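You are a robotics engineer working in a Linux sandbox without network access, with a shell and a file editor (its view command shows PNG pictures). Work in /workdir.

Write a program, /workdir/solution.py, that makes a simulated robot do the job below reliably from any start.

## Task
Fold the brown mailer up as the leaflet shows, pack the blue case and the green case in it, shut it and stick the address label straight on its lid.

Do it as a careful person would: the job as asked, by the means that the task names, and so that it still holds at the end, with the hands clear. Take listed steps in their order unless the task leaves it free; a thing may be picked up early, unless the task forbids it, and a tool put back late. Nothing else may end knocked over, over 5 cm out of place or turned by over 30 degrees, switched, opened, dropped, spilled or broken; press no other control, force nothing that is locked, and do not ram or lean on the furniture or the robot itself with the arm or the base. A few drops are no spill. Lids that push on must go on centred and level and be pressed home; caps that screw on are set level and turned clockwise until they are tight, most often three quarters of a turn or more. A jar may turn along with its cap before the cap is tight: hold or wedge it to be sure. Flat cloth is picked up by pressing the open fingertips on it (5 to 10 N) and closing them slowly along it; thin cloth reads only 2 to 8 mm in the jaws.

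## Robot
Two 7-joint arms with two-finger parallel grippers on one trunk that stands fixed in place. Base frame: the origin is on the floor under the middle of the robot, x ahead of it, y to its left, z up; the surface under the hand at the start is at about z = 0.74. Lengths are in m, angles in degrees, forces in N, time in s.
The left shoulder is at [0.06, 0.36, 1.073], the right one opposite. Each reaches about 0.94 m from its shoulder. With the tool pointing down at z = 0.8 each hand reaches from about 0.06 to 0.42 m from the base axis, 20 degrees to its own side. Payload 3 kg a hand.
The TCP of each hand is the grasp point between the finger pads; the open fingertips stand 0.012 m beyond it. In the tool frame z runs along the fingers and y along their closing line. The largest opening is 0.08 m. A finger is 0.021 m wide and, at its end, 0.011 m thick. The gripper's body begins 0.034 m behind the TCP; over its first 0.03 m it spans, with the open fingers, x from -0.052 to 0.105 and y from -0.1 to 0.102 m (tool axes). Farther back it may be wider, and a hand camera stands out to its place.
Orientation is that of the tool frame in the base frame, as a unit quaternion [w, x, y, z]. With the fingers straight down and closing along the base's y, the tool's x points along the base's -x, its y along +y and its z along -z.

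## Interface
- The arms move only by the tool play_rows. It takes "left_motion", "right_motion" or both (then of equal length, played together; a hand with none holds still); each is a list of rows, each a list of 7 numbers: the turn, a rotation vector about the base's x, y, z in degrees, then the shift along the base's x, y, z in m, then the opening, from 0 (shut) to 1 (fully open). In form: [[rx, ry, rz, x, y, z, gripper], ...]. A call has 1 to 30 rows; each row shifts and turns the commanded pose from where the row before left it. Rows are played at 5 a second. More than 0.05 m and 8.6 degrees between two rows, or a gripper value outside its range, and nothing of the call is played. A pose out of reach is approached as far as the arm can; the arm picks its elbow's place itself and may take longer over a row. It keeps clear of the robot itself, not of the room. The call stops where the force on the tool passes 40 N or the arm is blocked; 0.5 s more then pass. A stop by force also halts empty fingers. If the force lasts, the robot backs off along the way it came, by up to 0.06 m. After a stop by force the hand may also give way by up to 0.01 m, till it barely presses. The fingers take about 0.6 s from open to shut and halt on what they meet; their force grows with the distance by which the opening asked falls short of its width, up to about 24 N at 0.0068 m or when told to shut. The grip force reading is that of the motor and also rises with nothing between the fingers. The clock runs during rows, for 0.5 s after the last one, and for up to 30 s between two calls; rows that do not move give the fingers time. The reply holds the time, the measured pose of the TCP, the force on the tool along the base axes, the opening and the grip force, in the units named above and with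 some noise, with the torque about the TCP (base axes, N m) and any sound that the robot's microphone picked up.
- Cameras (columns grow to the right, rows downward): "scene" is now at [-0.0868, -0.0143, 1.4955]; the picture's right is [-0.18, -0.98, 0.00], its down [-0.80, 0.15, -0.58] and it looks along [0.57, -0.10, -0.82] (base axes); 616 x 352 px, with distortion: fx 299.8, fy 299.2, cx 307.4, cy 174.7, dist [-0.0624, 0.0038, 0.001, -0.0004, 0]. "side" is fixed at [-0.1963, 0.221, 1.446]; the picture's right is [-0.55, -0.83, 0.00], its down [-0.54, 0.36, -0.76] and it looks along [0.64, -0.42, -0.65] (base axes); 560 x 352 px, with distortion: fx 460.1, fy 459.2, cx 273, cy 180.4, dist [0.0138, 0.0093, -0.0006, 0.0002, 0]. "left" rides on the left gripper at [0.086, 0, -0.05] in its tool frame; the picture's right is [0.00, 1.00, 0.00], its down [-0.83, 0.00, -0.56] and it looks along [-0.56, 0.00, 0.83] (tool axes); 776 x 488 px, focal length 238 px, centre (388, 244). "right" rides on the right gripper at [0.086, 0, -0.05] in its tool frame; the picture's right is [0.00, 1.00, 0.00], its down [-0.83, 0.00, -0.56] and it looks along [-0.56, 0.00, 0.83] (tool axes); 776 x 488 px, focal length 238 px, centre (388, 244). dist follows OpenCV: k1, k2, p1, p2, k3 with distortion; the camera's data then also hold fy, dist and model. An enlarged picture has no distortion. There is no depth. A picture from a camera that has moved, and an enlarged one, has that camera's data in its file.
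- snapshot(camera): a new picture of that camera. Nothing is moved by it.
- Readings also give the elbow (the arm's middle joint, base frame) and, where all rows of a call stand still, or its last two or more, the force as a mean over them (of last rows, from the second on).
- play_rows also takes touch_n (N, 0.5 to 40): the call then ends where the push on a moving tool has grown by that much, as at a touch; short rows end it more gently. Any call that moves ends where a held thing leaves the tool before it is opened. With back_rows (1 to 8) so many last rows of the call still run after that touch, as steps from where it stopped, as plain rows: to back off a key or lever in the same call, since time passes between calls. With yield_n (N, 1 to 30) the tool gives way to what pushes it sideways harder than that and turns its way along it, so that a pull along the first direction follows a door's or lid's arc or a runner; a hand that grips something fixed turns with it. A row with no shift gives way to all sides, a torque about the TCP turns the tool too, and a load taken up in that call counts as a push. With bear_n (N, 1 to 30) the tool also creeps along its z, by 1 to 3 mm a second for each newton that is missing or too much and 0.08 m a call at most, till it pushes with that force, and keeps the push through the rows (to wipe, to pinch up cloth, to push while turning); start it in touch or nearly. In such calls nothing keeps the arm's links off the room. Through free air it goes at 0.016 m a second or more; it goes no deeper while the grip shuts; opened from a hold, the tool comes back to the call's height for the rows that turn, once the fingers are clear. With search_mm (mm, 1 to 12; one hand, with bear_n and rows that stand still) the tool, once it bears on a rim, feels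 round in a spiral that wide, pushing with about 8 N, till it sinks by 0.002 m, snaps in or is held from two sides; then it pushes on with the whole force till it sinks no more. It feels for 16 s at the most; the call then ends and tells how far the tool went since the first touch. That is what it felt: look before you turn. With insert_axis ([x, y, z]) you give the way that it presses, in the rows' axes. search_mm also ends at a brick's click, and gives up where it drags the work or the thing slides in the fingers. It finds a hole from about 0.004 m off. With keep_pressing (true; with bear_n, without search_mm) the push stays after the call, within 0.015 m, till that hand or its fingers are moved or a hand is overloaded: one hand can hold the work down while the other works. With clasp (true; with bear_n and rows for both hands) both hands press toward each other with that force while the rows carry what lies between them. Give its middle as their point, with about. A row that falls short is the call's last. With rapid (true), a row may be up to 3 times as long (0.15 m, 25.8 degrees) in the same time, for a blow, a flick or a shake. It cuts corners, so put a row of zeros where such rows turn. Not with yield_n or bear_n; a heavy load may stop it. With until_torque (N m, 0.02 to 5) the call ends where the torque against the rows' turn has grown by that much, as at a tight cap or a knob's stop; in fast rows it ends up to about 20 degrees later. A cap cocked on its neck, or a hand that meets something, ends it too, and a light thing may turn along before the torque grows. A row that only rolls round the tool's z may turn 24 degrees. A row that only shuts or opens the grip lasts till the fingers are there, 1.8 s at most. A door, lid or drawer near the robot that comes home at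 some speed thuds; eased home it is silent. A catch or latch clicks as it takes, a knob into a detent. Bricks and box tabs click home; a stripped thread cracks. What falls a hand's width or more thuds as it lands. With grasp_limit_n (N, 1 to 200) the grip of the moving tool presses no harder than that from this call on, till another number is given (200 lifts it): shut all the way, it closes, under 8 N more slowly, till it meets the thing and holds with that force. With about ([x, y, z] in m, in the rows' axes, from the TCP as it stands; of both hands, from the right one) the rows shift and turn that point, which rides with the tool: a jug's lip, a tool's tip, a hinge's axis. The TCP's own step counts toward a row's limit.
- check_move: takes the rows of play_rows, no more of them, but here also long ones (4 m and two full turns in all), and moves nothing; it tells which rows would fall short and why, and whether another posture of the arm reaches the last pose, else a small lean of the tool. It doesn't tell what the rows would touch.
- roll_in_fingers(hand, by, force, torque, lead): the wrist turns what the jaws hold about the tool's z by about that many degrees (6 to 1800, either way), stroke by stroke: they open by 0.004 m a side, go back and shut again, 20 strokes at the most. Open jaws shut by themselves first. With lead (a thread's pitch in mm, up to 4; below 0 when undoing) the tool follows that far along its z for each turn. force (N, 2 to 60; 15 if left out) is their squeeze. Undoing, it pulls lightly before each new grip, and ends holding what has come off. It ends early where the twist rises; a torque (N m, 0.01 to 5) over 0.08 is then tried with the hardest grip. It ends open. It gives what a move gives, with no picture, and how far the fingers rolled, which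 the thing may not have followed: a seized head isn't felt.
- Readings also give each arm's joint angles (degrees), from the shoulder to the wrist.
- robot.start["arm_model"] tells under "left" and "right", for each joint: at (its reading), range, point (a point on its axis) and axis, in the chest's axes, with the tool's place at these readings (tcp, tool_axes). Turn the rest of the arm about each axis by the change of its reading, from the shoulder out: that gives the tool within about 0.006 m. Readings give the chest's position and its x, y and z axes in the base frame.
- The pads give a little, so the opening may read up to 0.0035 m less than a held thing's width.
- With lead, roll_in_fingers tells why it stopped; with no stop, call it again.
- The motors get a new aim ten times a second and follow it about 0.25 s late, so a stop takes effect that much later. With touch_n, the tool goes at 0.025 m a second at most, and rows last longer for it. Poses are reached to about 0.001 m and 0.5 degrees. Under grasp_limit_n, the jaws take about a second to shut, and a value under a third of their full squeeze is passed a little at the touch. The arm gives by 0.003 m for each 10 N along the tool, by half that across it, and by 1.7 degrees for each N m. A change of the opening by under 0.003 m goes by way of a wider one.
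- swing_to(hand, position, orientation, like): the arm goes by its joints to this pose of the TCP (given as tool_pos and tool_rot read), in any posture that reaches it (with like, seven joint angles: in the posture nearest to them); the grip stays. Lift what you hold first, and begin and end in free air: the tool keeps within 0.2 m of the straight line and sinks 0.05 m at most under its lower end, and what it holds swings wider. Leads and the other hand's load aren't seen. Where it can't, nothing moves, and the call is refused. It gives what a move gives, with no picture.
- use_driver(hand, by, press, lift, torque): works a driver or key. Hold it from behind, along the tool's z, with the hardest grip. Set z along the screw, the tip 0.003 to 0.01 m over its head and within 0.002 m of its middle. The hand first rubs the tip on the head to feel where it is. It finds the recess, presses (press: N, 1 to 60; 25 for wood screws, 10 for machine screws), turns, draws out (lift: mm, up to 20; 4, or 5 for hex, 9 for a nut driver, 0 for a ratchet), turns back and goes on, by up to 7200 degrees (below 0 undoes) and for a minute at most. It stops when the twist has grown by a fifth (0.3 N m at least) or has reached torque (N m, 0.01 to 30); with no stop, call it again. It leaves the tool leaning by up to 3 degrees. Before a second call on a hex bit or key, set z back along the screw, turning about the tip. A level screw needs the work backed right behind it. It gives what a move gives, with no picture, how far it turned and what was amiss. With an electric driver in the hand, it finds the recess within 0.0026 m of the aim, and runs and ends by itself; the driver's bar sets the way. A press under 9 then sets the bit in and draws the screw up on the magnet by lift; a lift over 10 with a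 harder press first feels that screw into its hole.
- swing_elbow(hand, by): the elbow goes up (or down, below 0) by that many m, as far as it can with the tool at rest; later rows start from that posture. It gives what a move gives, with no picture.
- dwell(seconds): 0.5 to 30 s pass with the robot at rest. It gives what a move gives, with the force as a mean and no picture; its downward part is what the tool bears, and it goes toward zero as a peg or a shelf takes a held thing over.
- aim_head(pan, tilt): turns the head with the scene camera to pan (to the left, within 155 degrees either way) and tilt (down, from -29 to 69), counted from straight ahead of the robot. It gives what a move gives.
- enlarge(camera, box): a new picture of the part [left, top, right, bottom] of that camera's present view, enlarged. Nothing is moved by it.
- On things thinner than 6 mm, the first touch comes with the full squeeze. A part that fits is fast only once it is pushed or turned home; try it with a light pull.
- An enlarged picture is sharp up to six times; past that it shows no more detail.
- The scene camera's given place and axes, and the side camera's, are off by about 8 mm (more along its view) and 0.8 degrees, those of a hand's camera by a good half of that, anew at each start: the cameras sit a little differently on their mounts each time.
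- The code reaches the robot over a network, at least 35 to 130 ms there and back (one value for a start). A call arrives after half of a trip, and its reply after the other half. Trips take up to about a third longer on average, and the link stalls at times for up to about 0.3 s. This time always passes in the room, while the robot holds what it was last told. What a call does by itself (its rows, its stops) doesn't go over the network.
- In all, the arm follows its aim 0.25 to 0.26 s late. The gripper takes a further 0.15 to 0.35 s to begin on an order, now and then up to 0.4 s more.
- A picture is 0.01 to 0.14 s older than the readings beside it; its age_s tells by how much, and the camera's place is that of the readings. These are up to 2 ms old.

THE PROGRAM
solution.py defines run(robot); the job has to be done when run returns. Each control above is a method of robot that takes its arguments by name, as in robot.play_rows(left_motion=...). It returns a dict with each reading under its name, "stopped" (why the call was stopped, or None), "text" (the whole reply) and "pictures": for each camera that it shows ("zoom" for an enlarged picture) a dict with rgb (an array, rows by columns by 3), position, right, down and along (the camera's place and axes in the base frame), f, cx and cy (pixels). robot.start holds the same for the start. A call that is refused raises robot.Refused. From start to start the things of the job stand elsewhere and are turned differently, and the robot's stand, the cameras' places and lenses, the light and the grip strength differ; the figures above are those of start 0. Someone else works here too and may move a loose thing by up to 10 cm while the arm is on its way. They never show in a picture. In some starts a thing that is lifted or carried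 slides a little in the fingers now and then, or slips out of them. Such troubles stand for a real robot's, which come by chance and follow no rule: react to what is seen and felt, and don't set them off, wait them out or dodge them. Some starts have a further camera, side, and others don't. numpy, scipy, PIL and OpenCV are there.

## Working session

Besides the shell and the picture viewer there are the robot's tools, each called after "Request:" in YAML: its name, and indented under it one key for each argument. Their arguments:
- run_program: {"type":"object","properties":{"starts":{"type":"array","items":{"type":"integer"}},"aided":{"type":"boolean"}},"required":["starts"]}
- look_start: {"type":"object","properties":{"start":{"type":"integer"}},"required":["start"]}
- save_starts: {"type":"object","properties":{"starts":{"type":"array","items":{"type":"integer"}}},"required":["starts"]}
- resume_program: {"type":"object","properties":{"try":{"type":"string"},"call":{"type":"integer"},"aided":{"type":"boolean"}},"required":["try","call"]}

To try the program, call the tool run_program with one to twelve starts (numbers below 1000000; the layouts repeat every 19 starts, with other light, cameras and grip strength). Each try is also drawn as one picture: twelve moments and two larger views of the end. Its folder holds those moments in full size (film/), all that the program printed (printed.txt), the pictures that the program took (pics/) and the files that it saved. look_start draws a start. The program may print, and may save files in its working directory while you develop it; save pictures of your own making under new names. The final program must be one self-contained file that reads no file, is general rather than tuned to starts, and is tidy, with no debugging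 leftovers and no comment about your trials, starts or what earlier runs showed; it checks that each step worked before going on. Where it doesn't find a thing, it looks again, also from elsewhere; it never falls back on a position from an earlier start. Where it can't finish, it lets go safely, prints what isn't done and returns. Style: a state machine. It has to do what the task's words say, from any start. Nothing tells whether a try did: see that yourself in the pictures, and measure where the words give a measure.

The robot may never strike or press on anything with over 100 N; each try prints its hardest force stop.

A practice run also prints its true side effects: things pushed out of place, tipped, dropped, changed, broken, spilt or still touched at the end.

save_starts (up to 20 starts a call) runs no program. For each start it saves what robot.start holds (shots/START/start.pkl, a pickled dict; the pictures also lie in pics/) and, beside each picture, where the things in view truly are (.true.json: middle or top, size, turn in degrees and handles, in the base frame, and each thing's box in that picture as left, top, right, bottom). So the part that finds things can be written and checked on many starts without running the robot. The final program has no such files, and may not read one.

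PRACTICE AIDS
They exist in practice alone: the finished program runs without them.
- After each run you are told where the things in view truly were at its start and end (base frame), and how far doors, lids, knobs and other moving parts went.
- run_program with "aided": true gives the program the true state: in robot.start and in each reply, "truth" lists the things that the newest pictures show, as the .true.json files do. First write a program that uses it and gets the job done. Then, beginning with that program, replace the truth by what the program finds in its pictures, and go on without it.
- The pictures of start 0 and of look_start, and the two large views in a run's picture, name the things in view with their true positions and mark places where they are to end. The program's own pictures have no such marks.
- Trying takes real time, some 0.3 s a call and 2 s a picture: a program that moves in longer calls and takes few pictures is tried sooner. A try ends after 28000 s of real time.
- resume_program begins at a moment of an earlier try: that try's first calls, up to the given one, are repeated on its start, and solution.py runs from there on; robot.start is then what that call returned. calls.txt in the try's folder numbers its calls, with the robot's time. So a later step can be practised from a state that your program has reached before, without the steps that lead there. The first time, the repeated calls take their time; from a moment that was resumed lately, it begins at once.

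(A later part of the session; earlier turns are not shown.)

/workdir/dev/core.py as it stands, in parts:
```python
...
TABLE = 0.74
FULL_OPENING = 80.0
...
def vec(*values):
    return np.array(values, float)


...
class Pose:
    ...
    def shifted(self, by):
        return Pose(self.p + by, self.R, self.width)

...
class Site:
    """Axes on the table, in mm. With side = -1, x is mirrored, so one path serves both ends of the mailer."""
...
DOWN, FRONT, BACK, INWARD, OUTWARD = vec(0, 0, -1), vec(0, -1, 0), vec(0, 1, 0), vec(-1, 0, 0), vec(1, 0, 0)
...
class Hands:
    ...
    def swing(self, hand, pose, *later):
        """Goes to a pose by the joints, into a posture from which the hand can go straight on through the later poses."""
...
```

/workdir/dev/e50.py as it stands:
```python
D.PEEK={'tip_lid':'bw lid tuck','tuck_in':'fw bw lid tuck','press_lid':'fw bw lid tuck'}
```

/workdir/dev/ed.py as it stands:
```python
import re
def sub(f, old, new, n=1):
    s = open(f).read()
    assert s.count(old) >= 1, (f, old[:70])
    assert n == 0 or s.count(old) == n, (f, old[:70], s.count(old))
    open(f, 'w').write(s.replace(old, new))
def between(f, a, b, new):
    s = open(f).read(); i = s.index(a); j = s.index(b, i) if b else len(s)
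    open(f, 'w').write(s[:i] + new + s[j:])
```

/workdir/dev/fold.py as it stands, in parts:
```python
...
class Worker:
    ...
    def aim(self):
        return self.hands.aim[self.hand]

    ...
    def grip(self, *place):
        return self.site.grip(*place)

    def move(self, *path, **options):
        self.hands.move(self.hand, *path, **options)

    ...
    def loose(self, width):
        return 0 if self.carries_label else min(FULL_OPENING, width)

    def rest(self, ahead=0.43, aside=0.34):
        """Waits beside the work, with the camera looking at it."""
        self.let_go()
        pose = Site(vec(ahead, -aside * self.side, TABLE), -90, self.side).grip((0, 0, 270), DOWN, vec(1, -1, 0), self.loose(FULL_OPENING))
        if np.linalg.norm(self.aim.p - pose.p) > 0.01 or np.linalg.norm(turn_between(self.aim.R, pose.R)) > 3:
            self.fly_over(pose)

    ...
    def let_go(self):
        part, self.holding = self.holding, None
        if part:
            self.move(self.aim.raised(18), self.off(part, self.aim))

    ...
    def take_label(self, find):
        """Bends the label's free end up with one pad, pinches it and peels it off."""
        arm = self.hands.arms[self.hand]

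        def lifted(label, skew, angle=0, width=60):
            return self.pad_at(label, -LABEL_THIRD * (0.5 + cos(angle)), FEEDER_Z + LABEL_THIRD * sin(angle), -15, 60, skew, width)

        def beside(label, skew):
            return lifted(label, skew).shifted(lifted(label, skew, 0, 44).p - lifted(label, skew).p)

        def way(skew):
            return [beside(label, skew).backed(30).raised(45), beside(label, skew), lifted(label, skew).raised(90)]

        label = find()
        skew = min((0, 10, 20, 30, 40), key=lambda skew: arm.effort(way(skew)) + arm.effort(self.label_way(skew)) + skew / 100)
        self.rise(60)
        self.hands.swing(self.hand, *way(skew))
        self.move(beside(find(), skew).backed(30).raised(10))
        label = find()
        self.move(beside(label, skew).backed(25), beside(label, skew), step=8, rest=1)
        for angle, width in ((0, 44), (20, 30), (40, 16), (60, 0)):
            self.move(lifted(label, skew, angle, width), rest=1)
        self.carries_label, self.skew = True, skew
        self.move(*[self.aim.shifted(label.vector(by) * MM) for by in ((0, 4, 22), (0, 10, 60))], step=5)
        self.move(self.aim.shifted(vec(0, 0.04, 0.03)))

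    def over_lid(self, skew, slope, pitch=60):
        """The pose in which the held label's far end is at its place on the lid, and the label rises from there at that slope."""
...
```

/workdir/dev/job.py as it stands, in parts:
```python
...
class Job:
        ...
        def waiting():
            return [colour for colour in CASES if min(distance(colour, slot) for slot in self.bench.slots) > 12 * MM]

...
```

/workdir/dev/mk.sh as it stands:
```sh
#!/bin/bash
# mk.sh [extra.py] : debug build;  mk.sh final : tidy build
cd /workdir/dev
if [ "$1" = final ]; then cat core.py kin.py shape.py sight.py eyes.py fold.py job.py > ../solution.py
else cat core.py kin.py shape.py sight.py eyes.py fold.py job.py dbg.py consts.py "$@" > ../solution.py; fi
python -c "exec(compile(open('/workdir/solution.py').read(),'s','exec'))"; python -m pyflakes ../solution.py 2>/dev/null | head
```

```bash
cd /workdir/dev; cat > /tmp/e.py <<'EOF'
from ed import *
sub('fold.py','''    def rest(self, ahead=0.43, aside=0.34):
        """Waits beside the work, with the camera looking at it."""
        self.let_go()
        pose = Site(vec(ahead, -aside * self.side, TABLE), -90, self.side).grip((0, 0, 270), DOWN, vec(1, -1, 0), self.loose(FULL_OPENING))
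''','''    def waiting(self, ahead=0.43, aside=0.34):
        """The pose beside the work, with the camera looking at it."""
        return Site(vec(ahead, -aside * self.side, TABLE), -90, self.side).grip((0, 0, 270), DOWN, vec(1, -1, 0), self.loose(FULL_OPENING))

    def rest(self, *place):
        self.let_go()
        pose = self.waiting(*place)
''')
sub('fold.py','''        self.move(self.aim.shifted(vec(0, 0.04, 0.03)))
''','''        self.move(self.aim.shifted(vec(0, 0.04, 0.03)))
        self.hands.swing(self.hand, self.waiting())
''')
EOF
PYTHONPATH=. python /tmp/e.py; ./mk.sh e50.py; DYAW=-3 timeout 570 python stub.py "[4,0,9,2]" PEEL,LABEL | grep -E "^[0-9]|PEEL|LABEL|Error|NOWAY" | cut -c1-220
```

```text
4
   PEEL left swing [ -7 -29  10 154   6  54 -47]
   PEEL right swing [   7   -1  -11  153 -104    8 -169]
   PEEL right swing [ -7 -29  10 154   6  54 -47]
   LABEL right swing [131  63 -83 140  60  36 103]
     ! ('LABEL', 'r', 'lay_label', 'bigswing') -149 ['lay_label:628'] q[131  63 -83 140  60  36 103] p[ 430 -340 1022]
   LABEL right swing [ -7 -29  10 154   6  54 -47]
0
   PEEL left swing [ -7 -28  10 154   6  54 -47]
   PEEL right swing [ -24   -8   11  163 -126   29 -163]
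     ! ('PEEL', 'r', 'take_label', 'feeder/cam') 18 ['take_label:604'] q[ -24    9   11  157 -136   38 -153] p[ 444 -485  821]
   PEEL right swing [ -7 -28  10 154   6  54 -47]
   LABEL right swing [ -26   57   84  125  -85  112 -163]
   LABEL right swing [ -7 -28  10 154   6  54 -47]
9
   PEEL left swing [ -7 -28  10 154   6  54 -47]
   PEEL right swing [ -20    3   11  147  -80   20 -173]
   PEEL right swing [ -7 -28  10 154   6  54 -47]
   LABEL right swing [130  43 -85 153  50  17  98]
     ! ('LABEL', 'r', 'lay_label', 'bigswing') -145 ['lay_label:628'] q[130  43 -85 153  50  17  98] p[ 430 -340 1022]
   LABEL right swing [ -7 -28  10 154   6  54 -47]
2
     ! ('PEEL', 'l', 'let_go', 'pin/l7') 18 ['let_go:152', 'rest:100'] q[  3  31  11 134  95  72  15] p[476  65 836]
   PEEL left swing [ -7 -28  10 154   6  54 -47]
   PEEL right swing [ 68  22 -57 150  56  -6  66]
   PEEL right swing [ -7 -28  10 154   6  54 -47]
   LABEL right swing [131  62 -83 139  60  36 103]
     ! ('LABEL', 'r', 'lay_label', 'bigswing') -149 ['lay_label:628'] q[131  62 -83 139  60  36 103] p[ 430 -340 1022]
   LABEL right swing [ -7 -28  10 154   6  54 -47]
```

Request:
run_program:
  starts: [112,113,114,115,116,117,118,119,120,121,122,123]

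```text
start 112: the program ran to its end; ended at 1060 s after 955 calls; force stops 0; side effects: order label is still touched; picture: runs/077_start112/film.png
truly, at the start (base frame, m): brown mailer middle [0.595, -0.063, 0.742], turned 46.0 degrees; case middle [0.544, 0.209, 0.748], turned 46.0 degrees; brown mailer inside top [0.592, -0.061, 0.743], turned 46.0 degrees; case middle [0.714, 0.157, 0.748], turned -170.0 degrees; address label middle [0.515, -0.418, 0.815], turned -84.0 degrees; guide pin middle [0.54, 0.365, 0.792], turned -90.0 degrees; brown mailer right lid wing middle [0.554, 0.106, 0.742], turned to -0.0 degrees (shut 90.0, open 0.0); brown mailer right back ear middle [0.612, 0.059, 0.742], turned to -0.0 degrees (shut 90.0, open 0.0); brown mailer right inner wall middle [0.717, 0.063, 0.742], turned to -0.0 degrees (shut 90.0, open 0.0); small black plate middle [0.655, 0.375, 0.76], turned -90.0 degrees; brown mailer right wall top middle [0.695, 0.04, 0.742], turned to -0.0 degrees (shut 90.0, open 0.0); guide pin middle [0.49, 0.365, 0.792], turned -90.0 degrees; brown mailer right outer wall middle [0.673, 0.017, 0.742], turned to -0.0 degrees (shut 90.0, open 0.0); label feeder middle [0.565, -0.413, 0.777], turned -84.0 degrees; pin block middle [0.515, 0.365, 0.752], turned -90.0 degrees; brown mailer left front ear middle [0.578, -0.186, 0.742], turned to -0.0 degrees (shut 90.0, open 0.0)
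truly, at the end (base frame, m): brown mailer middle [0.487, -0.051, 0.741], turned -90.0 degrees; case middle [0.488, -0.051, 0.751], turned 90.0 degrees; brown mailer inside top [0.491, -0.051, 0.743], turned -90.0 degrees; case middle [0.491, -0.052, 0.767], turned -90.0 degrees; address label middle [0.46, -0.368, 0.991], turned 45.0 degrees; guide pin middle [0.49, 0.365, 0.792], turned -90.0 degrees; guide pin middle [0.54, 0.365, 0.792], turned -90.0 degrees; pin block middle [0.515, 0.365, 0.752], turned -90.0 degrees; label feeder middle [0.565, -0.413, 0.777], turned -84.0 degrees; brown mailer right wall top middle [0.488, -0.131, 0.799], turned to 93.6 degrees (shut 90.0, open 0.0); brown mailer right front ear middle [0.46, -0.132, 0.77], turned to 89.3 degrees (shut 90.0, open 0.0); brown mailer right outer wall middle [0.488, -0.135, 0.771], turned to 89.5 degrees (shut 90.0, open 0.0); brown mailer right inner wall middle [0.488, -0.128, 0.771], turned to 85.7 degrees (shut 90.0, open 0.0); brown mailer right lid wing middle [0.49, -0.122, 0.777], turned to 94.7 degrees (shut 90.0, open 0.0); brown mailer right back ear middle [0.513, -0.131, 0.768], turned to 89.4 degrees (shut 90.0, open 0.0); small black plate middle [0.655, 0.375, 0.76], turned -90.0 degrees
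truly, parts that move: brown mailer right lid wing turns from 90 (shut) to 0 (open) degrees: -0 at the start, -0 to -0 on the way, -0 at the end; brown mailer right back ear turns from 90 (shut) to 0 (open) degrees: -0 at the start, -0 to -0 on the way, -0 at the end; brown mailer right inner wall turns from 90 (shut) to 0 (open) degrees: -0 at the start, -0 to -0 on the way, -0 at the end; brown mailer right wall top turns from 90 (shut) to 0 (open) degrees: -0 at the start, -0 to -0 on the way, -0 at the end; brown mailer right outer wall turns from 90 (shut) to 0 (open) degrees: -0 at the start, -0 to -0 on the way, -0 at the end; brown mailer left front ear turns from 90 (shut) to 0 (open) degrees: -0 at the start, -0 to -0 on the way, -0 at the end; brown mailer left inner wall turns from 90 (shut) to 0 (open) degrees: -0 at the start, -0 to -0 on the way, -0 at the end; brown mailer left wall top turns from 90 (shut) to 0 (open) degrees: -0 at the start, -0 to -0 on the way, -0 at the end
Not done: peeling the label off; sticking the label on; pres

start 113: the program ran to its end; ended at 1273 s after 932 calls; force stops 0; side effects: none; picture: runs/077_start113/film.png
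truly, at the start (base frame, m): brown mailer middle [0.506, -0.101, 0.742], turned -84.0 degrees; case middle [0.502, 0.146, 0.748], turned 5.0 degrees; brown mailer inside top [0.51, -0.1, 0.743], turned -84.0 degrees; case middle [0.658, 0.142, 0.748], turned 80.0 degrees; address label middle [0.629, -0.439, 0.815], turned -58.0 degrees; label feeder middle [0.672, -0.413, 0.777], turned -58.0 degrees; brown mailer right inner wall middle [0.523, -0.276, 0.742], turned to -0.0 degrees (shut 90.0, open 0.0); brown mailer left inner wall middle [0.488, 0.075, 0.742], turned to -0.0 degrees (shut 90.0, open 0.0); brown mailer right wall top middle [0.52, -0.245, 0.742], turned to -0.0 degrees (shut 90.0, open 0.0); brown mailer left wall top middle [0.491, 0.043, 0.742], turned to -0.0 degrees (shut 90.0, open 0.0); brown mailer left back ear middle [0.568, 0.005, 0.742], turned to 0.0 degrees (shut 90.0, open 0.0); brown mailer left lid wing middle [0.642, 0.006, 0.742], turned to -0.0 degrees (shut 90.0, open 0.0); brown mailer left outer wall middle [0.494, 0.011, 0.742], turned to -0.0 degrees (shut 90.0, open 0.0); brown mailer right outer wall middle [0.517, -0.213, 0.742], turned to -0.0 degrees (shut 90.0, open 0.0); guide pin middle [0.54, 0.365, 0.792], turned -90.0 degrees; brown mailer right back ear middle [0.588, -0.193, 0.742], turned to -0.0 degrees (shut 90.0, open 0.0)
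truly, at the end (base frame, m): brown mailer middle [0.501, -0.06, 0.741], turned -85.0 degrees; case middle [0.501, -0.06, 0.751], turned 95.0 degrees; brown mailer inside top [0.505, -0.059, 0.743], turned -85.0 degrees; case middle [0.501, -0.059, 0.767], turned 96.0 degrees; address label middle [0.503, -0.081, 0.799], turned -85.0 degrees; guide pin middle [0.49, 0.365, 0.792], turned -90.0 degrees; guide pin middle [0.54, 0.365, 0.792], turned -90.0 degrees; pin block middle [0.515, 0.365, 0.752], turned -90.0 degrees; brown mailer right wall top middle [0.509, -0.139, 0.799], turned to 91.1 degrees (shut 90.0, open 0.0); brown mailer right front ear middle [0.48, -0.142, 0.771], turned to 89.3 degrees (shut 90.0, open 0.0); brown mailer right outer wall middle [0.509, -0.143, 0.771], turned to 89.5 degrees (shut 90.0, open 0.0); brown mailer right lid wing middle [0.51, -0.13, 0.776], turned to 93.1 degrees (shut 90.0, open 0.0); brown mailer right inner wall middle [0.508, -0.136, 0.771], turned to 88.2 degrees (shut 90.0, open 0.0); brown mailer right back ear middle [0.534, -0.137, 0.768], turned to 89.4 degrees (shut 90.0, open 0.0); nest tray middle [0.515, 0.54, 0.757], turned -90.0 degrees; small black plate middle [0.655, 0.375, 0.76], turned -90.0 degrees
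truly, parts that move: brown mailer right inner wall turns from 90 (shut) to 0 (open) degrees: -0 at the start, -0 to -0 on the way, -0 at the end; brown mailer left inner wall turns from 90 (shut) to 0 (open) degrees: -0 at the start, -0 to -0 on the way, -0 at the end; brown mailer right wall top turns from 90 (shut) to 0 (open) degrees: -0 at the start, -0 to -0 on the way, -0 at the end; brown mailer left wall top turns from 90 (shut) to 0 (open) degrees: -0 at the start, -0 to -0 on the way, -0 at the end; brown mailer left back ear turns from 90 (shut) to 0 (open) degrees: 0 at the start, 0 to 0 on the way, 0 at the end; brown mailer left lid wing turns from 90 (shut) to 0 (open) degrees: -0 at the start, -0 to -0 on the way, -0 at the end; brown mailer left outer wall turns from 90 (shut) to 0 (open) degrees: -0 at the start, -0 to -0 on the way, 0 at the end; brown mailer right outer wall turns from 90 (shut) to 0 (open) degrees: -0 at the start, -0 to -0 on the way, -0 at the end
label [21.2  8.5] -0.5 rise -0.5
label [21.2 -0.7] -0.6 rise -2.1
The mailer is folded, packed, shut and labelled.

start 114: the program ran to its end; ended at 1273 s after 887 calls; force stops 1, the hardest at 40 N; side effects: none; picture: runs/077_start114/film.png
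truly, at the start (base frame, m): brown mailer middle [0.468, -0.281, 0.742], turned 6.0 degrees; case middle [0.357, 0.013, 0.748], turned -111.0 degrees; brown mailer inside top [0.467, -0.277, 0.743], turned 6.0 degrees; case middle [0.529, 0.172, 0.748], turned -144.0 degrees; address label middle [0.456, -0.49, 0.815], turned -77.0 degrees; leaflet middle [0.768, -0.067, 0.873], turned -79.0 degrees; label feeder middle [0.505, -0.479, 0.777], turned -77.0 degrees; brown mailer front wall middle [0.476, -0.355, 0.742], turned to -0.0 degrees (shut 90.0, open 0.0); brown mailer left front ear middle [0.377, -0.365, 0.742], turned to -0.0 degrees (shut 90.0, open 0.0); brown mailer right front ear middle [0.575, -0.342, 0.742], turned to -0.0 degrees (shut 90.0, open 0.0); brown mailer left outer wall middle [0.356, -0.294, 0.742], turned to -0.0 degrees (shut 90.0, open 0.0); brown mailer left wall top middle [0.324, -0.297, 0.742], turned to -0.0 degrees (shut 90.0, open 0.0); brown mailer right lid wing middle [0.543, -0.125, 0.742], turned to -0.0 degrees (shut 90.0, open 0.0); brown mailer left inner wall middle [0.292, -0.301, 0.742], turned to -0.0 degrees (shut 90.0, open 0.0); brown mailer right outer wall middle [0.579, -0.269, 0.742], turned to -0.0 degrees (shut 90.0, open 0.0); brown mailer right back ear middle [0.558, -0.198, 0.742], turned to -0.0 degrees (shut 90.0, open 0.0)
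truly, at the end (base frame, m): brown mailer middle [0.479, -0.096, 0.741], turned -87.0 degrees; case middle [0.475, -0.096, 0.751], turned -87.0 degrees; brown mailer inside top [0.483, -0.096, 0.743], turned -87.0 degrees; case middle [0.476, -0.097, 0.767], turned -87.0 degrees; address label middle [0.479, -0.121, 0.799], turned -86.0 degrees; guide pin middle [0.39, 0.315, 0.792], turned -90.0 degrees; guide pin middle [0.34, 0.315, 0.792], turned -90.0 degrees; small black plate middle [0.505, 0.325, 0.76], turned -90.0 degrees; pin block middle [0.365, 0.315, 0.752], turned -90.0 degrees; small black plate middle [0.505, 0.405, 0.76], turned -90.0 degrees; brown mailer right wall top middle [0.484, -0.176, 0.799], turned to 92.9 degrees (shut 90.0, open 0.0); ribbed rest middle [0.505, 0.365, 0.748], turned -90.0 degrees; label feeder middle [0.505, -0.479, 0.777], turned -77.0 degrees; brown mailer right front ear middle [0.456, -0.177, 0.77], turned to 89.3 degrees (shut 90.0, open 0.0); brown mailer right outer wall middle [0.484, -0.179, 0.771], turned to 89.5 degrees (shut 90.0, open 0.0); brown mailer right lid wing middle [0.485, -0.166, 0.776], turned to 94.7 degrees (shut 90.0, open 0.0)
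truly, parts that move: brown mailer front wall turns from 90 (shut) to 0 (open) degrees: -0 at the start, -0 to -0 on the way, -0 at the end; brown mailer left front ear turns from 90 (shut) to 0 (open) degrees: -0 at the start, -0 to -0 on the way, -0 at the end; brown mailer right front ear turns from 90 (shut) to 0 (open) degrees: -0 at the start, -0 to -0 on the way, 0 at the end; brown mailer left outer wall turns from 90 (shut) to 0 (open) degrees: -0 at the start, -0 to -0 on the way, -0 at the end; brown mailer left wall top turns from 90 (shut) to 0 (open) degrees: -0 at the start, -0 to -0 on the way, -0 at the end; brown mailer right lid wing turns from 90 (shut) to 0 (open) degrees: -0 at the start, -0 to -0 on the way, -0 at the end; brown mailer left inner wall turns from 90 (shut) to 0 (open) degrees: -0 at the start, -0 to -0 on the way, -0 at the end; brown mailer right outer wall turns from 90 (shut) to 0 (open) degrees: -0 at the start, -0 to -0 on the way, -0 at the end
label [24.2  7.8] 0.8 rise 1.0
label [24.2 -1.9] 0.4 rise -2.2
The mailer is folded, packed, shut and labelled.

start 115: the program ran to its end; ended at 1135 s after 838 calls; force stops 0; side effects: none; picture: runs/077_start115/film.png
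truly, at the start (base frame, m): brown mailer middle [0.569, -0.164, 0.742], turned 41.0 degrees; case middle [0.456, 0.173, 0.748], turned 89.0 degrees; brown mailer inside top [0.567, -0.161, 0.743], turned 41.0 degrees; case middle [0.718, 0.19, 0.748], turned 48.0 degrees; address label middle [0.675, -0.398, 0.815], turned -103.0 degrees; brown mailer left front ear middle [0.541, -0.284, 0.742], turned to -0.0 degrees (shut 90.0, open 0.0); label feeder middle [0.724, -0.409, 0.777], turned -103.0 degrees; brown mailer left inner wall middle [0.436, -0.279, 0.742], turned to -0.0 degrees (shut 90.0, open 0.0); brown mailer left wall top middle [0.459, -0.259, 0.742], turned to -0.0 degrees (shut 90.0, open 0.0); brown mailer left outer wall middle [0.484, -0.238, 0.742], turned to -0.0 degrees (shut 90.0, open 0.0); guide pin middle [0.49, 0.365, 0.792], turned -90.0 degrees; guide pin middle [0.54, 0.365, 0.792], turned -90.0 degrees; brown mailer front wall middle [0.618, -0.22, 0.742], turned to -0.0 degrees (shut 90.0, open 0.0); brown mailer right lid wing middle [0.543, 0.008, 0.742], turned to -0.0 degrees (shut 90.0, open 0.0); brown mailer tuck flap middle [0.428, 0.0, 0.742], turned to 0.0 degrees (shut 90.0, open 0.0); pin block middle [0.515, 0.365, 0.752], turned -90.0 degrees
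truly, at the end (base frame, m): brown mailer middle [0.481, -0.048, 0.741], turned -87.0 degrees; case middle [0.483, -0.049, 0.751], turned 93.0 degrees; brown mailer inside top [0.485, -0.048, 0.743], turned -87.0 degrees; case middle [0.483, -0.049, 0.767], turned 92.0 degrees; address label middle [0.479, -0.069, 0.799], turned -87.0 degrees; guide pin middle [0.49, 0.365, 0.792], turned -90.0 degrees; guide pin middle [0.54, 0.365, 0.792], turned -90.0 degrees; pin block middle [0.515, 0.365, 0.752], turned -90.0 degrees; brown mailer right wall top middle [0.485, -0.129, 0.799], turned to 92.8 degrees (shut 90.0, open 0.0); brown mailer right front ear middle [0.456, -0.13, 0.771], turned to 89.3 degrees (shut 90.0, open 0.0); brown mailer right outer wall middle [0.485, -0.132, 0.771], turned to 89.5 degrees (shut 90.0, open 0.0); brown mailer right inner wall middle [0.485, -0.125, 0.771], turned to 86.5 degrees (shut 90.0, open 0.0); brown mailer right lid wing middle [0.486, -0.118, 0.776], turned to 95.2 degrees (shut 90.0, open 0.0); brown mailer right back ear middle [0.51, -0.127, 0.768], turned to 89.4 degrees (shut 90.0, open 0.0); nest tray middle [0.515, 0.54, 0.757], turned -90.0 degrees; small black plate middle [0.655, 0.375, 0.76], turned -90.0 degrees
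truly, parts that move: brown mailer left front ear turns from 90 (shut) to 0 (open) degrees: -0 at the start, -0 to -0 on the way, -0 at the end; brown mailer left inner wall turns from 90 (shut) to 0 (open) degrees: -0 at the start, -0 to -0 on the way, -0 at the end; brown mailer left wall top turns from 90 (shut) to 0 (open) degrees: -0 at the start, -0 to -0 on the way, -0 at the end; brown mailer left outer wall turns from 90 (shut) to 0 (open) degrees: -0 at the start, -0 to -0 on the way, -0 at the end; brown mailer front wall turns from 90 (shut) to 0 (open) degrees: -0 at the start, -0 to -0 on the way, -0 at the end; brown mailer right lid wing turns from 90 (shut) to 0 (open) degrees: -0 at the start, -0 to -0 on the way, -0 at the end; brown mailer tuck flap turns from 90 (shut) to 0 (open) degrees: 0 at the start, 0 to 0 on the way, 0 at the end; brown mailer left back ear turns from 90 (shut) to 0 (open) degrees: 0 at the start, 0 to 0 on the way, 0 at the end
label [20.4  5.7] -1.0 rise -1.4
label [20.6 -3.2] 0.3 rise -1.5
The mailer is folded, packed, shut and labelled.

start 116: the program ran to its end; ended at 1214 s after 1094 calls; force stops 1, the hardest at 40 N; side effects: none; picture: runs/077_start116/film.png
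truly, at the start (base frame, m): brown mailer middle [0.56, -0.1, 0.742], turned -161.0 degrees; case middle [0.498, 0.273, 0.748], turned 46.0 degrees; brown mailer inside top [0.562, -0.104, 0.743], turned -161.0 degrees; case middle [0.46, 0.135, 0.748], turned 155.0 degrees; address label middle [0.571, -0.422, 0.815], turned -104.0 degrees; brown mailer left front ear middle [0.631, 0.001, 0.742], turned to -0.0 degrees (shut 90.0, open 0.0); brown mailer right lid wing middle [0.52, -0.269, 0.742], turned to -0.0 degrees (shut 90.0, open 0.0); brown mailer right back ear middle [0.49, -0.201, 0.742], turned to -0.0 degrees (shut 90.0, open 0.0); brown mailer front wall middle [0.536, -0.03, 0.742], turned to -0.0 degrees (shut 90.0, open 0.0); label feeder middle [0.619, -0.434, 0.777], turned -104.0 degrees; guide pin middle [0.49, 0.365, 0.792], turned -90.0 degrees; brown mailer lid middle [0.608, -0.239, 0.742], turned to -0.0 degrees (shut 90.0, open 0.0); brown mailer left outer wall middle [0.667, -0.063, 0.742], turned to -0.0 degrees (shut 90.0, open 0.0); brown mailer tuck flap middle [0.631, -0.305, 0.742], turned to 0.0 degrees (shut 90.0, open 0.0); brown mailer left wall top middle [0.697, -0.053, 0.742], turned to -0.0 degrees (shut 90.0, open 0.0); brown mailer right wall top middle [0.423, -0.147, 0.742], turned to -0.0 degrees (shut 90.0, open 0.0)
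truly, at the end (base frame, m): brown mailer middle [0.488, -0.042, 0.741], turned -89.0 degrees; case middle [0.489, -0.041, 0.751], turned 91.0 degrees; brown mailer inside top [0.492, -0.042, 0.743], turned -89.0 degrees; case middle [0.491, -0.044, 0.767], turned 91.0 degrees; address label middle [0.489, -0.06, 0.799], turned -89.0 degrees; guide pin middle [0.44, 0.365, 0.792], turned -90.0 degrees; guide pin middle [0.49, 0.365, 0.792], turned -90.0 degrees; pin block middle [0.465, 0.365, 0.752], turned -90.0 degrees; small black plate middle [0.605, 0.375, 0.76], turned -90.0 degrees; brown mailer right wall top middle [0.49, -0.123, 0.799], turned to 92.5 degrees (shut 90.0, open 0.0); label feeder middle [0.619, -0.434, 0.777], turned -104.0 degrees; brown mailer right front ear middle [0.461, -0.123, 0.771], turned to 89.3 degrees (shut 90.0, open 0.0); small black plate middle [0.605, 0.455, 0.76], turned -90.0 degrees; brown mailer right outer wall middle [0.49, -0.126, 0.771], turned to 89.5 degrees (shut 90.0, open 0.0); ribbed rest middle [0.605, 0.415, 0.748], turned -90.0 degrees; nest tray middle [0.465, 0.54, 0.757], turned -90.0 degrees
truly, parts that move: brown mailer left front ear turns from 90 (shut) to 0 (open) degrees: -0 at the start, -0 to -0 on the way, -0 at the end; brown mailer right lid wing turns from 90 (shut) to 0 (open) degrees: -0 at the start, -0 to -0 on the way, 0 at the end; brown mailer right back ear turns from 90 (shut) to 0 (open) degrees: -0 at the start, -0 to -0 on the way, -0 at the end; brown mailer front wall turns from 90 (shut) to 0 (open) degrees: -0 at the start, -0 to -0 on the way, -0 at the end; brown mailer lid turns from 90 (shut) to 0 (open) degrees: -0 at the start, -0 to -0 on the way, -0 at the end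; brown mailer left outer wall turns from 90 (shut) to 0 (open) degrees: -0 at the start, -0 to -0 on the way, 0 at the end; brown mailer tuck flap turns from 90 (shut) to 0 (open) degrees: 0 at the start, 0 to 0 on the way, 0 at the end; brown mailer left wall top turns from 90 (shut) to 0 (open) degrees: -0 at the start, -0 to -0 on the way, -0 at the end
label [17.4  3.7] -0.4 rise -2.8
label [17.7  0.2] -0.3 rise -2.2
The mailer is folded, packed, shut and labelled.

start 117: the program ran to its end; ended at 1179 s after 823 calls; force stops 1, the hardest at 40 N; side effects: none; picture: runs/077_start117/film.png
truly, at the start (base frame, m): brown mailer middle [0.594, -0.087, 0.742], turned 84.0 degrees; case middle [0.479, 0.205, 0.748], turned 64.0 degrees; brown mailer inside top [0.59, -0.087, 0.743], turned 84.0 degrees; case middle [0.621, 0.231, 0.748], turned -119.0 degrees; address label middle [0.498, -0.437, 0.815], turned -54.0 degrees; small black plate middle [0.555, 0.375, 0.76], turned -90.0 degrees; guide pin middle [0.44, 0.365, 0.792], turned -90.0 degrees; brown mailer right inner wall middle [0.612, 0.088, 0.742], turned to -0.0 degrees (shut 90.0, open 0.0); brown mailer left back ear middle [0.511, -0.179, 0.742], turned to 0.0 degrees (shut 90.0, open 0.0); guide pin middle [0.39, 0.365, 0.792], turned -90.0 degrees; ribbed rest middle [0.555, 0.415, 0.748], turned -90.0 degrees; brown mailer left wall top middle [0.579, -0.232, 0.742], turned to -0.0 degrees (shut 90.0, open 0.0); brown mailer left outer wall middle [0.583, -0.199, 0.742], turned to -0.0 degrees (shut 90.0, open 0.0); brown mailer left inner wall middle [0.576, -0.263, 0.742], turned to -0.0 degrees (shut 90.0, open 0.0); brown mailer left lid wing middle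 [0.438, -0.165, 0.742], turned to -0.0 degrees (shut 90.0, open 0.0); brown mailer right wall top middle [0.609, 0.057, 0.742], turned to -0.0 degrees (shut 90.0, open 0.0)
truly, at the end (base frame, m): brown mailer middle [0.473, -0.06, 0.741], turned -89.0 degrees; case middle [0.475, -0.06, 0.751], turned 91.0 degrees; brown mailer inside top [0.477, -0.06, 0.743], turned -89.0 degrees; case middle [0.476, -0.059, 0.767], turned -89.0 degrees; address label middle [0.473, -0.076, 0.799], turned -89.0 degrees; guide pin middle [0.44, 0.365, 0.792], turned -90.0 degrees; guide pin middle [0.39, 0.365, 0.792], turned -90.0 degrees; pin block middle [0.415, 0.365, 0.752], turned -90.0 degrees; label feeder middle [0.538, -0.407, 0.777], turned -54.0 degrees; small black plate middle [0.555, 0.375, 0.76], turned -90.0 degrees; brown mailer right wall top middle [0.475, -0.14, 0.799], turned to 92.5 degrees (shut 90.0, open 0.0); small black plate middle [0.555, 0.455, 0.76], turned -90.0 degrees; ribbed rest middle [0.555, 0.415, 0.748], turned -90.0 degrees; brown mailer right front ear middle [0.447, -0.141, 0.771], turned to 89.3 degrees (shut 90.0, open 0.0); brown mailer right outer wall middle [0.475, -0.144, 0.771], turned to 89.5 degrees (shut 90.0, open 0.0); brown mailer right lid wing middle [0.477, -0.131, 0.776], turned to 93.4 degrees (shut 90.0, open 0.0)
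truly, parts that move: brown mailer right inner wall turns from 90 (shut) to 0 (open) degrees: -0 at the start, -0 to -0 on the way, -0 at the end; brown mailer left back ear turns from 90 (shut) to 0 (open) degrees: 0 at the start, 0 to 0 on the way, 0 at the end; brown mailer left wall top turns from 90 (shut) to 0 (open) degrees: -0 at the start, -0 to -0 on the way, -0 at the end; brown mailer left outer wall turns from 90 (shut) to 0 (open) degrees: -0 at the start, -0 to -0 on the way, -0 at the end; brown mailer left inner wall turns from 90 (shut) to 0 (open) degrees: -0 at the start, -0 to -0 on the way, -0 at the end; brown mailer left lid wing turns from 90 (shut) to 0 (open) degrees: -0 at the start, -0 to -0 on the way, -0 at the end; brown mailer right wall top turns from 90 (shut) to 0 (open) degrees: -0 at the start, -0 to -0 on the way, -0 at the end; brown mailer right lid wing turns from 90 (shut) to 0 (open) degrees: -0 at the start, -0 to -0 on the way, -0 at the end
label [16.   6.7] 0.1 rise -0.8
label [15.9 -1.5] 0.1 rise -1.8
The mailer is folded, packed, shut and labelled.

start 118: the program ran to its end; ended at 1219 s after 933 calls; force stops 0; side effects: none; picture: runs/077_start118/film.png
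truly, at the start (base frame, m): brown mailer middle [0.342, -0.054, 0.741], turned -113.0 degrees; case middle [0.504, 0.094, 0.748], turned 81.0 degrees; brown mailer inside top [0.346, -0.055, 0.743], turned -113.0 degrees; case middle [0.417, 0.22, 0.748], turned -35.0 degrees; address label middle [0.513, -0.34, 0.815], turned -90.0 degrees; label feeder middle [0.563, -0.34, 0.777], turned -90.0 degrees; small black plate middle [0.455, 0.375, 0.76], turned -90.0 degrees; brown mailer left inner wall middle [0.41, 0.109, 0.741], turned to -0.0 degrees (shut 90.0, open 0.0); guide pin middle [0.34, 0.365, 0.792], turned -90.0 degrees; brown mailer right lid wing middle [0.442, -0.196, 0.741], turned to 0.0 degrees (shut 90.0, open 0.0); brown mailer tuck flap middle [0.542, -0.138, 0.741], turned to -0.0 degrees (shut 90.0, open 0.0); ribbed rest middle [0.455, 0.415, 0.748], turned -90.0 degrees; brown mailer left wall top middle [0.398, 0.08, 0.741], turned to -0.0 degrees (shut 90.0, open 0.0); brown mailer lid middle [0.478, -0.111, 0.741], turned to -0.0 degrees (shut 90.0, open 0.0); small black plate middle [0.455, 0.455, 0.76], turned -90.0 degrees; brown mailer right back ear middle [0.371, -0.174, 0.741], turned to 0.0 degrees (shut 90.0, open 0.0)
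truly, at the end (base frame, m): brown mailer middle [0.478, -0.045, 0.741], turned -89.0 degrees; case middle [0.476, -0.044, 0.751], turned 91.0 degrees; brown mailer inside top [0.482, -0.045, 0.743], turned -89.0 degrees; case middle [0.477, -0.043, 0.767], turned -89.0 degrees; address label middle [0.475, -0.064, 0.799], turned -89.0 degrees; guide pin middle [0.34, 0.365, 0.792], turned -90.0 degrees; small black plate middle [0.455, 0.375, 0.76], turned -90.0 degrees; guide pin middle [0.29, 0.365, 0.792], turned -90.0 degrees; label feeder middle [0.563, -0.34, 0.777], turned -90.0 degrees; small black plate middle [0.455, 0.455, 0.76], turned -90.0 degrees; ribbed rest middle [0.455, 0.415, 0.748], turned -90.0 degrees; pin block middle [0.315, 0.365, 0.752], turned -90.0 degrees; brown mailer right wall top middle [0.48, -0.125, 0.799], turned to 92.7 degrees (shut 90.0, open 0.0); gripper head middle [0.555, 0.545, 0.793], turned -90.0 degrees; brown mailer right front ear middle [0.451, -0.125, 0.771], turned to 89.3 degrees (shut 90.0, open 0.0); brown mailer right outer wall middle [0.48, -0.128, 0.771], turned to 89.5 degrees (shut 90.0, open 0.0)
truly, parts that move: brown mailer left inner wall turns from 90 (shut) to 0 (open) degrees: -0 at the start, -0 to -0 on the way, -0 at the end; brown mailer right lid wing turns from 90 (shut) to 0 (open) degrees: 0 at the start, 0 to 0 on the way, 0 at the end; brown mailer tuck flap turns from 90 (shut) to 0 (open) degrees: -0 at the start, -0 to -0 on the way, -0 at the end; brown mailer left wall top turns from 90 (shut) to 0 (open) degrees: -0 at the start, -0 to 0.1 on the way, 0.1 at the end; brown mailer lid turns from 90 (shut) to 0 (open) degrees: -0 at the start, -0 to -0 on the way, -0 at the end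; brown mailer right back ear turns from 90 (shut) to 0 (open) degrees: 0 at the start, 0 to 0 on the way, 0 at the end; brown mailer right inner wall turns from 90 (shut) to 0 (open) degrees: -0 at the start, -0 to -0 on the way, -0 at the end; brown mailer left back ear turns from 90 (shut) to 0 (open) degrees: 0 at the start, 0 to 0 on the way, 0 at the end
label [18.8  3.3] -1.1 rise -1.3
label [18.9 -4.1] -1.0 rise -2.4
The mailer is folded, packed, shut and labelled.

start 119: the program ran to its end; ended at 1125 s after 1173 calls; force stops 4, the hardest at 40 N; side effects: none; picture: runs/077_start119/film.png
truly, at the start (base frame, m): brown mailer middle [0.398, -0.176, 0.741], turned -92.0 degrees; case middle [0.599, 0.186, 0.748], turned -107.0 degrees; brown mailer inside top [0.402, -0.176, 0.743], turned -92.0 degrees; case middle [0.582, 0.045, 0.748], turned 56.0 degrees; address label middle [0.416, -0.479, 0.815], turned -68.0 degrees; label feeder middle [0.463, -0.461, 0.777], turned -68.0 degrees; brown mailer left inner wall middle [0.404, 0.0, 0.741], turned to -0.0 degrees (shut 90.0, open 0.0); brown mailer left wall top middle [0.403, -0.031, 0.741], turned to -0.0 degrees (shut 90.0, open 0.0); brown mailer right inner wall middle [0.392, -0.352, 0.741], turned to -0.0 degrees (shut 90.0, open 0.0); brown mailer left outer wall middle [0.402, -0.064, 0.741], turned to -0.0 degrees (shut 90.0, open 0.0); brown mailer right wall top middle [0.393, -0.321, 0.741], turned to -0.0 degrees (shut 90.0, open 0.0); brown mailer right back ear middle [0.468, -0.278, 0.741], turned to 0.0 degrees (shut 90.0, open 0.0); brown mailer right outer wall middle [0.395, -0.288, 0.741], turned to -0.0 degrees (shut 90.0, open 0.0); brown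 mailer left back ear middle [0.474, -0.079, 0.741], turned to 0.0 degrees (shut 90.0, open 0.0); brown mailer left front ear middle [0.329, -0.074, 0.741], turned to -0.0 degrees (shut 90.0, open 0.0); brown mailer right lid wing middle [0.542, -0.274, 0.741], turned to 0.0 degrees (shut 90.0, open 0.0)
truly, at the end (base frame, m): brown mailer middle [0.476, -0.102, 0.741], turned -88.0 degrees; case middle [0.477, -0.103, 0.751], turned -88.0 degrees; brown mailer inside top [0.48, -0.102, 0.743], turned -88.0 degrees; case middle [0.476, -0.103, 0.767], turned 91.0 degrees; address label middle [0.453, -0.373, 0.986], turned 45.0 degrees; guide pin middle [0.44, 0.315, 0.792], turned -90.0 degrees; guide pin middle [0.39, 0.315, 0.792], turned -90.0 degrees; pin block middle [0.415, 0.315, 0.752], turned -90.0 degrees; label feeder middle [0.463, -0.461, 0.777], turned -68.0 degrees; brown mailer right wall top middle [0.478, -0.183, 0.799], turned to 93.7 degrees (shut 90.0, open 0.0); small black plate middle [0.555, 0.325, 0.76], turned -90.0 degrees; small black plate middle [0.555, 0.405, 0.76], turned -90.0 degrees; brown mailer right front ear middle [0.449, -0.183, 0.771], turned to 89.3 degrees (shut 90.0, open 0.0); brown mailer right outer wall middle [0.478, -0.186, 0.771], turned to 89.5 degrees (shut 90.0, open 0.0); brown mailer right lid wing middle [0.479, -0.173, 0.777], turned to 94.1 degrees (shut 90.0, open 0.0); brown mailer right inner wall middle [0.478, -0.179, 0.771], turned to 85.6 degrees (shut 90.0, open 0.0)
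truly, parts that move: brown mailer left inner wall turns from 90 (shut) to 0 (open) degrees: -0 at the start, -0 to -0 on the way, -0 at the end; brown mailer left wall top turns from 90 (shut) to 0 (open) degrees: -0 at the start, -0 to -0 on the way, -0 at the end; brown mailer right inner wall turns from 90 (shut) to 0 (open) degrees: -0 at the start, -0 to -0 on the way, -0 at the end; brown mailer left outer wall turns from 90 (shut) to 0 (open) degrees: -0 at the start, -0 to -0 on the way, -0 at the end; brown mailer right wall top turns from 90 (shut) to 0 (open) degrees: -0 at the start, -0 to -0 on the way, -0 at the end; brown mailer right back ear turns from 90 (shut) to 0 (open) degrees: 0 at the start, 0 to 0 on the way, 0 at the end; brown mailer right outer wall turns from 90 (shut) to 0 (open) degrees: -0 at the start, -0 to -0 on the way, -0 at the end; brown mailer left back ear turns from 90 (shut) to 0 (open) degrees: 0 at the start, 0 to 0 on the way, 0 at the end
Not done: peeling the label off; sticking the label on; pres

start 120: the program ran to its end; ended at 1114 s after 828 calls; force stops 0; side effects: none; picture: runs/077_start120/film.png
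truly, at the start (base frame, m): brown mailer middle [0.631, -0.062, 0.742], turned -117.0 degrees; case middle [0.731, 0.275, 0.748], turned 156.0 degrees; brown mailer inside top [0.635, -0.064, 0.743], turned -117.0 degrees; case middle [0.781, 0.133, 0.748], turned -16.0 degrees; address label middle [0.797, -0.39, 0.815], turned -119.0 degrees; guide pin middle [0.64, 0.365, 0.792], turned -90.0 degrees; guide pin middle [0.59, 0.365, 0.792], turned -90.0 degrees; brown mailer right inner wall middle [0.551, -0.22, 0.742], turned to -0.0 degrees (shut 90.0, open 0.0); brown mailer right wall top middle [0.566, -0.192, 0.742], turned to -0.0 degrees (shut 90.0, open 0.0); pin block middle [0.615, 0.365, 0.752], turned -90.0 degrees; brown mailer right outer wall middle [0.58, -0.163, 0.742], turned to -0.0 degrees (shut 90.0, open 0.0); brown mailer right front ear middle [0.521, -0.118, 0.742], turned to -0.0 degrees (shut 90.0, open 0.0); brown mailer left inner wall middle [0.711, 0.095, 0.742], turned to -0.0 degrees (shut 90.0, open 0.0); brown mailer left front ear middle [0.612, 0.059, 0.742], turned to -0.0 degrees (shut 90.0, open 0.0); brown mailer left wall top middle [0.697, 0.067, 0.742], turned to -0.0 degrees (shut 90.0, open 0.0); brown mailer right back ear middle [0.651, -0.184, 0.742], turned to -0.0 degrees (shut 90.0, open 0.0)
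truly, at the end (base frame, m): brown mailer middle [0.568, -0.053, 0.741], turned -85.0 degrees; case middle [0.565, -0.054, 0.751], turned 93.0 degrees; brown mailer inside top [0.572, -0.053, 0.743], turned -85.0 degrees; case middle [0.564, -0.053, 0.767], turned -87.0 degrees; address label middle [0.569, -0.071, 0.799], turned -84.0 degrees; guide pin middle [0.59, 0.365, 0.792], turned -90.0 degrees; guide pin middle [0.64, 0.365, 0.792], turned -90.0 degrees; pin block middle [0.615, 0.365, 0.752], turned -90.0 degrees; brown mailer right wall top middle [0.575, -0.133, 0.799], turned to 91.6 degrees (shut 90.0, open 0.0); brown mailer right front ear middle [0.547, -0.135, 0.771], turned to 89.3 degrees (shut 90.0, open 0.0); brown mailer right outer wall middle [0.575, -0.136, 0.771], turned to 89.5 degrees (shut 90.0, open 0.0); brown mailer right inner wall middle [0.575, -0.129, 0.771], turned to 87.7 degrees (shut 90.0, open 0.0); brown mailer right lid wing middle [0.576, -0.123, 0.776], turned to 95.4 degrees (shut 90.0, open 0.0); brown mailer right back ear middle [0.6, -0.131, 0.768], turned to 89.4 degrees (shut 90.0, open 0.0); nest tray middle [0.615, 0.54, 0.757], turned -90.0 degrees; brown mailer front wall middle [0.52, -0.057, 0.77], turned to 84.6 degrees (shut 90.0, open 0.0)
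truly, parts that move: brown mailer right inner wall turns from 90 (shut) to 0 (open) degrees: -0 at the start, -0 to -0 on the way, -0 at the end; brown mailer right wall top turns from 90 (shut) to 0 (open) degrees: -0 at the start, -0 to -0 on the way, -0 at the end; brown mailer right outer wall turns from 90 (shut) to 0 (open) degrees: -0 at the start, -0 to -0 on the way, 0 at the end; brown mailer right front ear turns from 90 (shut) to 0 (open) degrees: -0 at the start, -0 to -0 on the way, -0 at the end; brown mailer left inner wall turns from 90 (shut) to 0 (open) degrees: -0 at the start, -0 to -0 on the way, -0 at the end; brown mailer left front ear turns from 90 (shut) to 0 (open) degrees: -0 at the start, -0 to -0 on the way, -0 at the end; brown mailer left wall top turns from 90 (shut) to 0 (open) degrees: -0 at the start, -0 to -0 on the way, -0 at the end; brown mailer right back ear turns from 90 (shut) to 0 (open) degrees: -0 at the start, -0 to -0 on the way, 0 at the end
label [17.5  3.3] 1.1 rise -2.4
label [17.4 -0.6] 1.0 rise -3.0
The mailer is folded, packed, shut and labelled.

start 121: the program ran to its end; ended at 1143 s after 1084 calls; force stops 0; side effects: order label is still touched; picture: runs/077_start121/film.png
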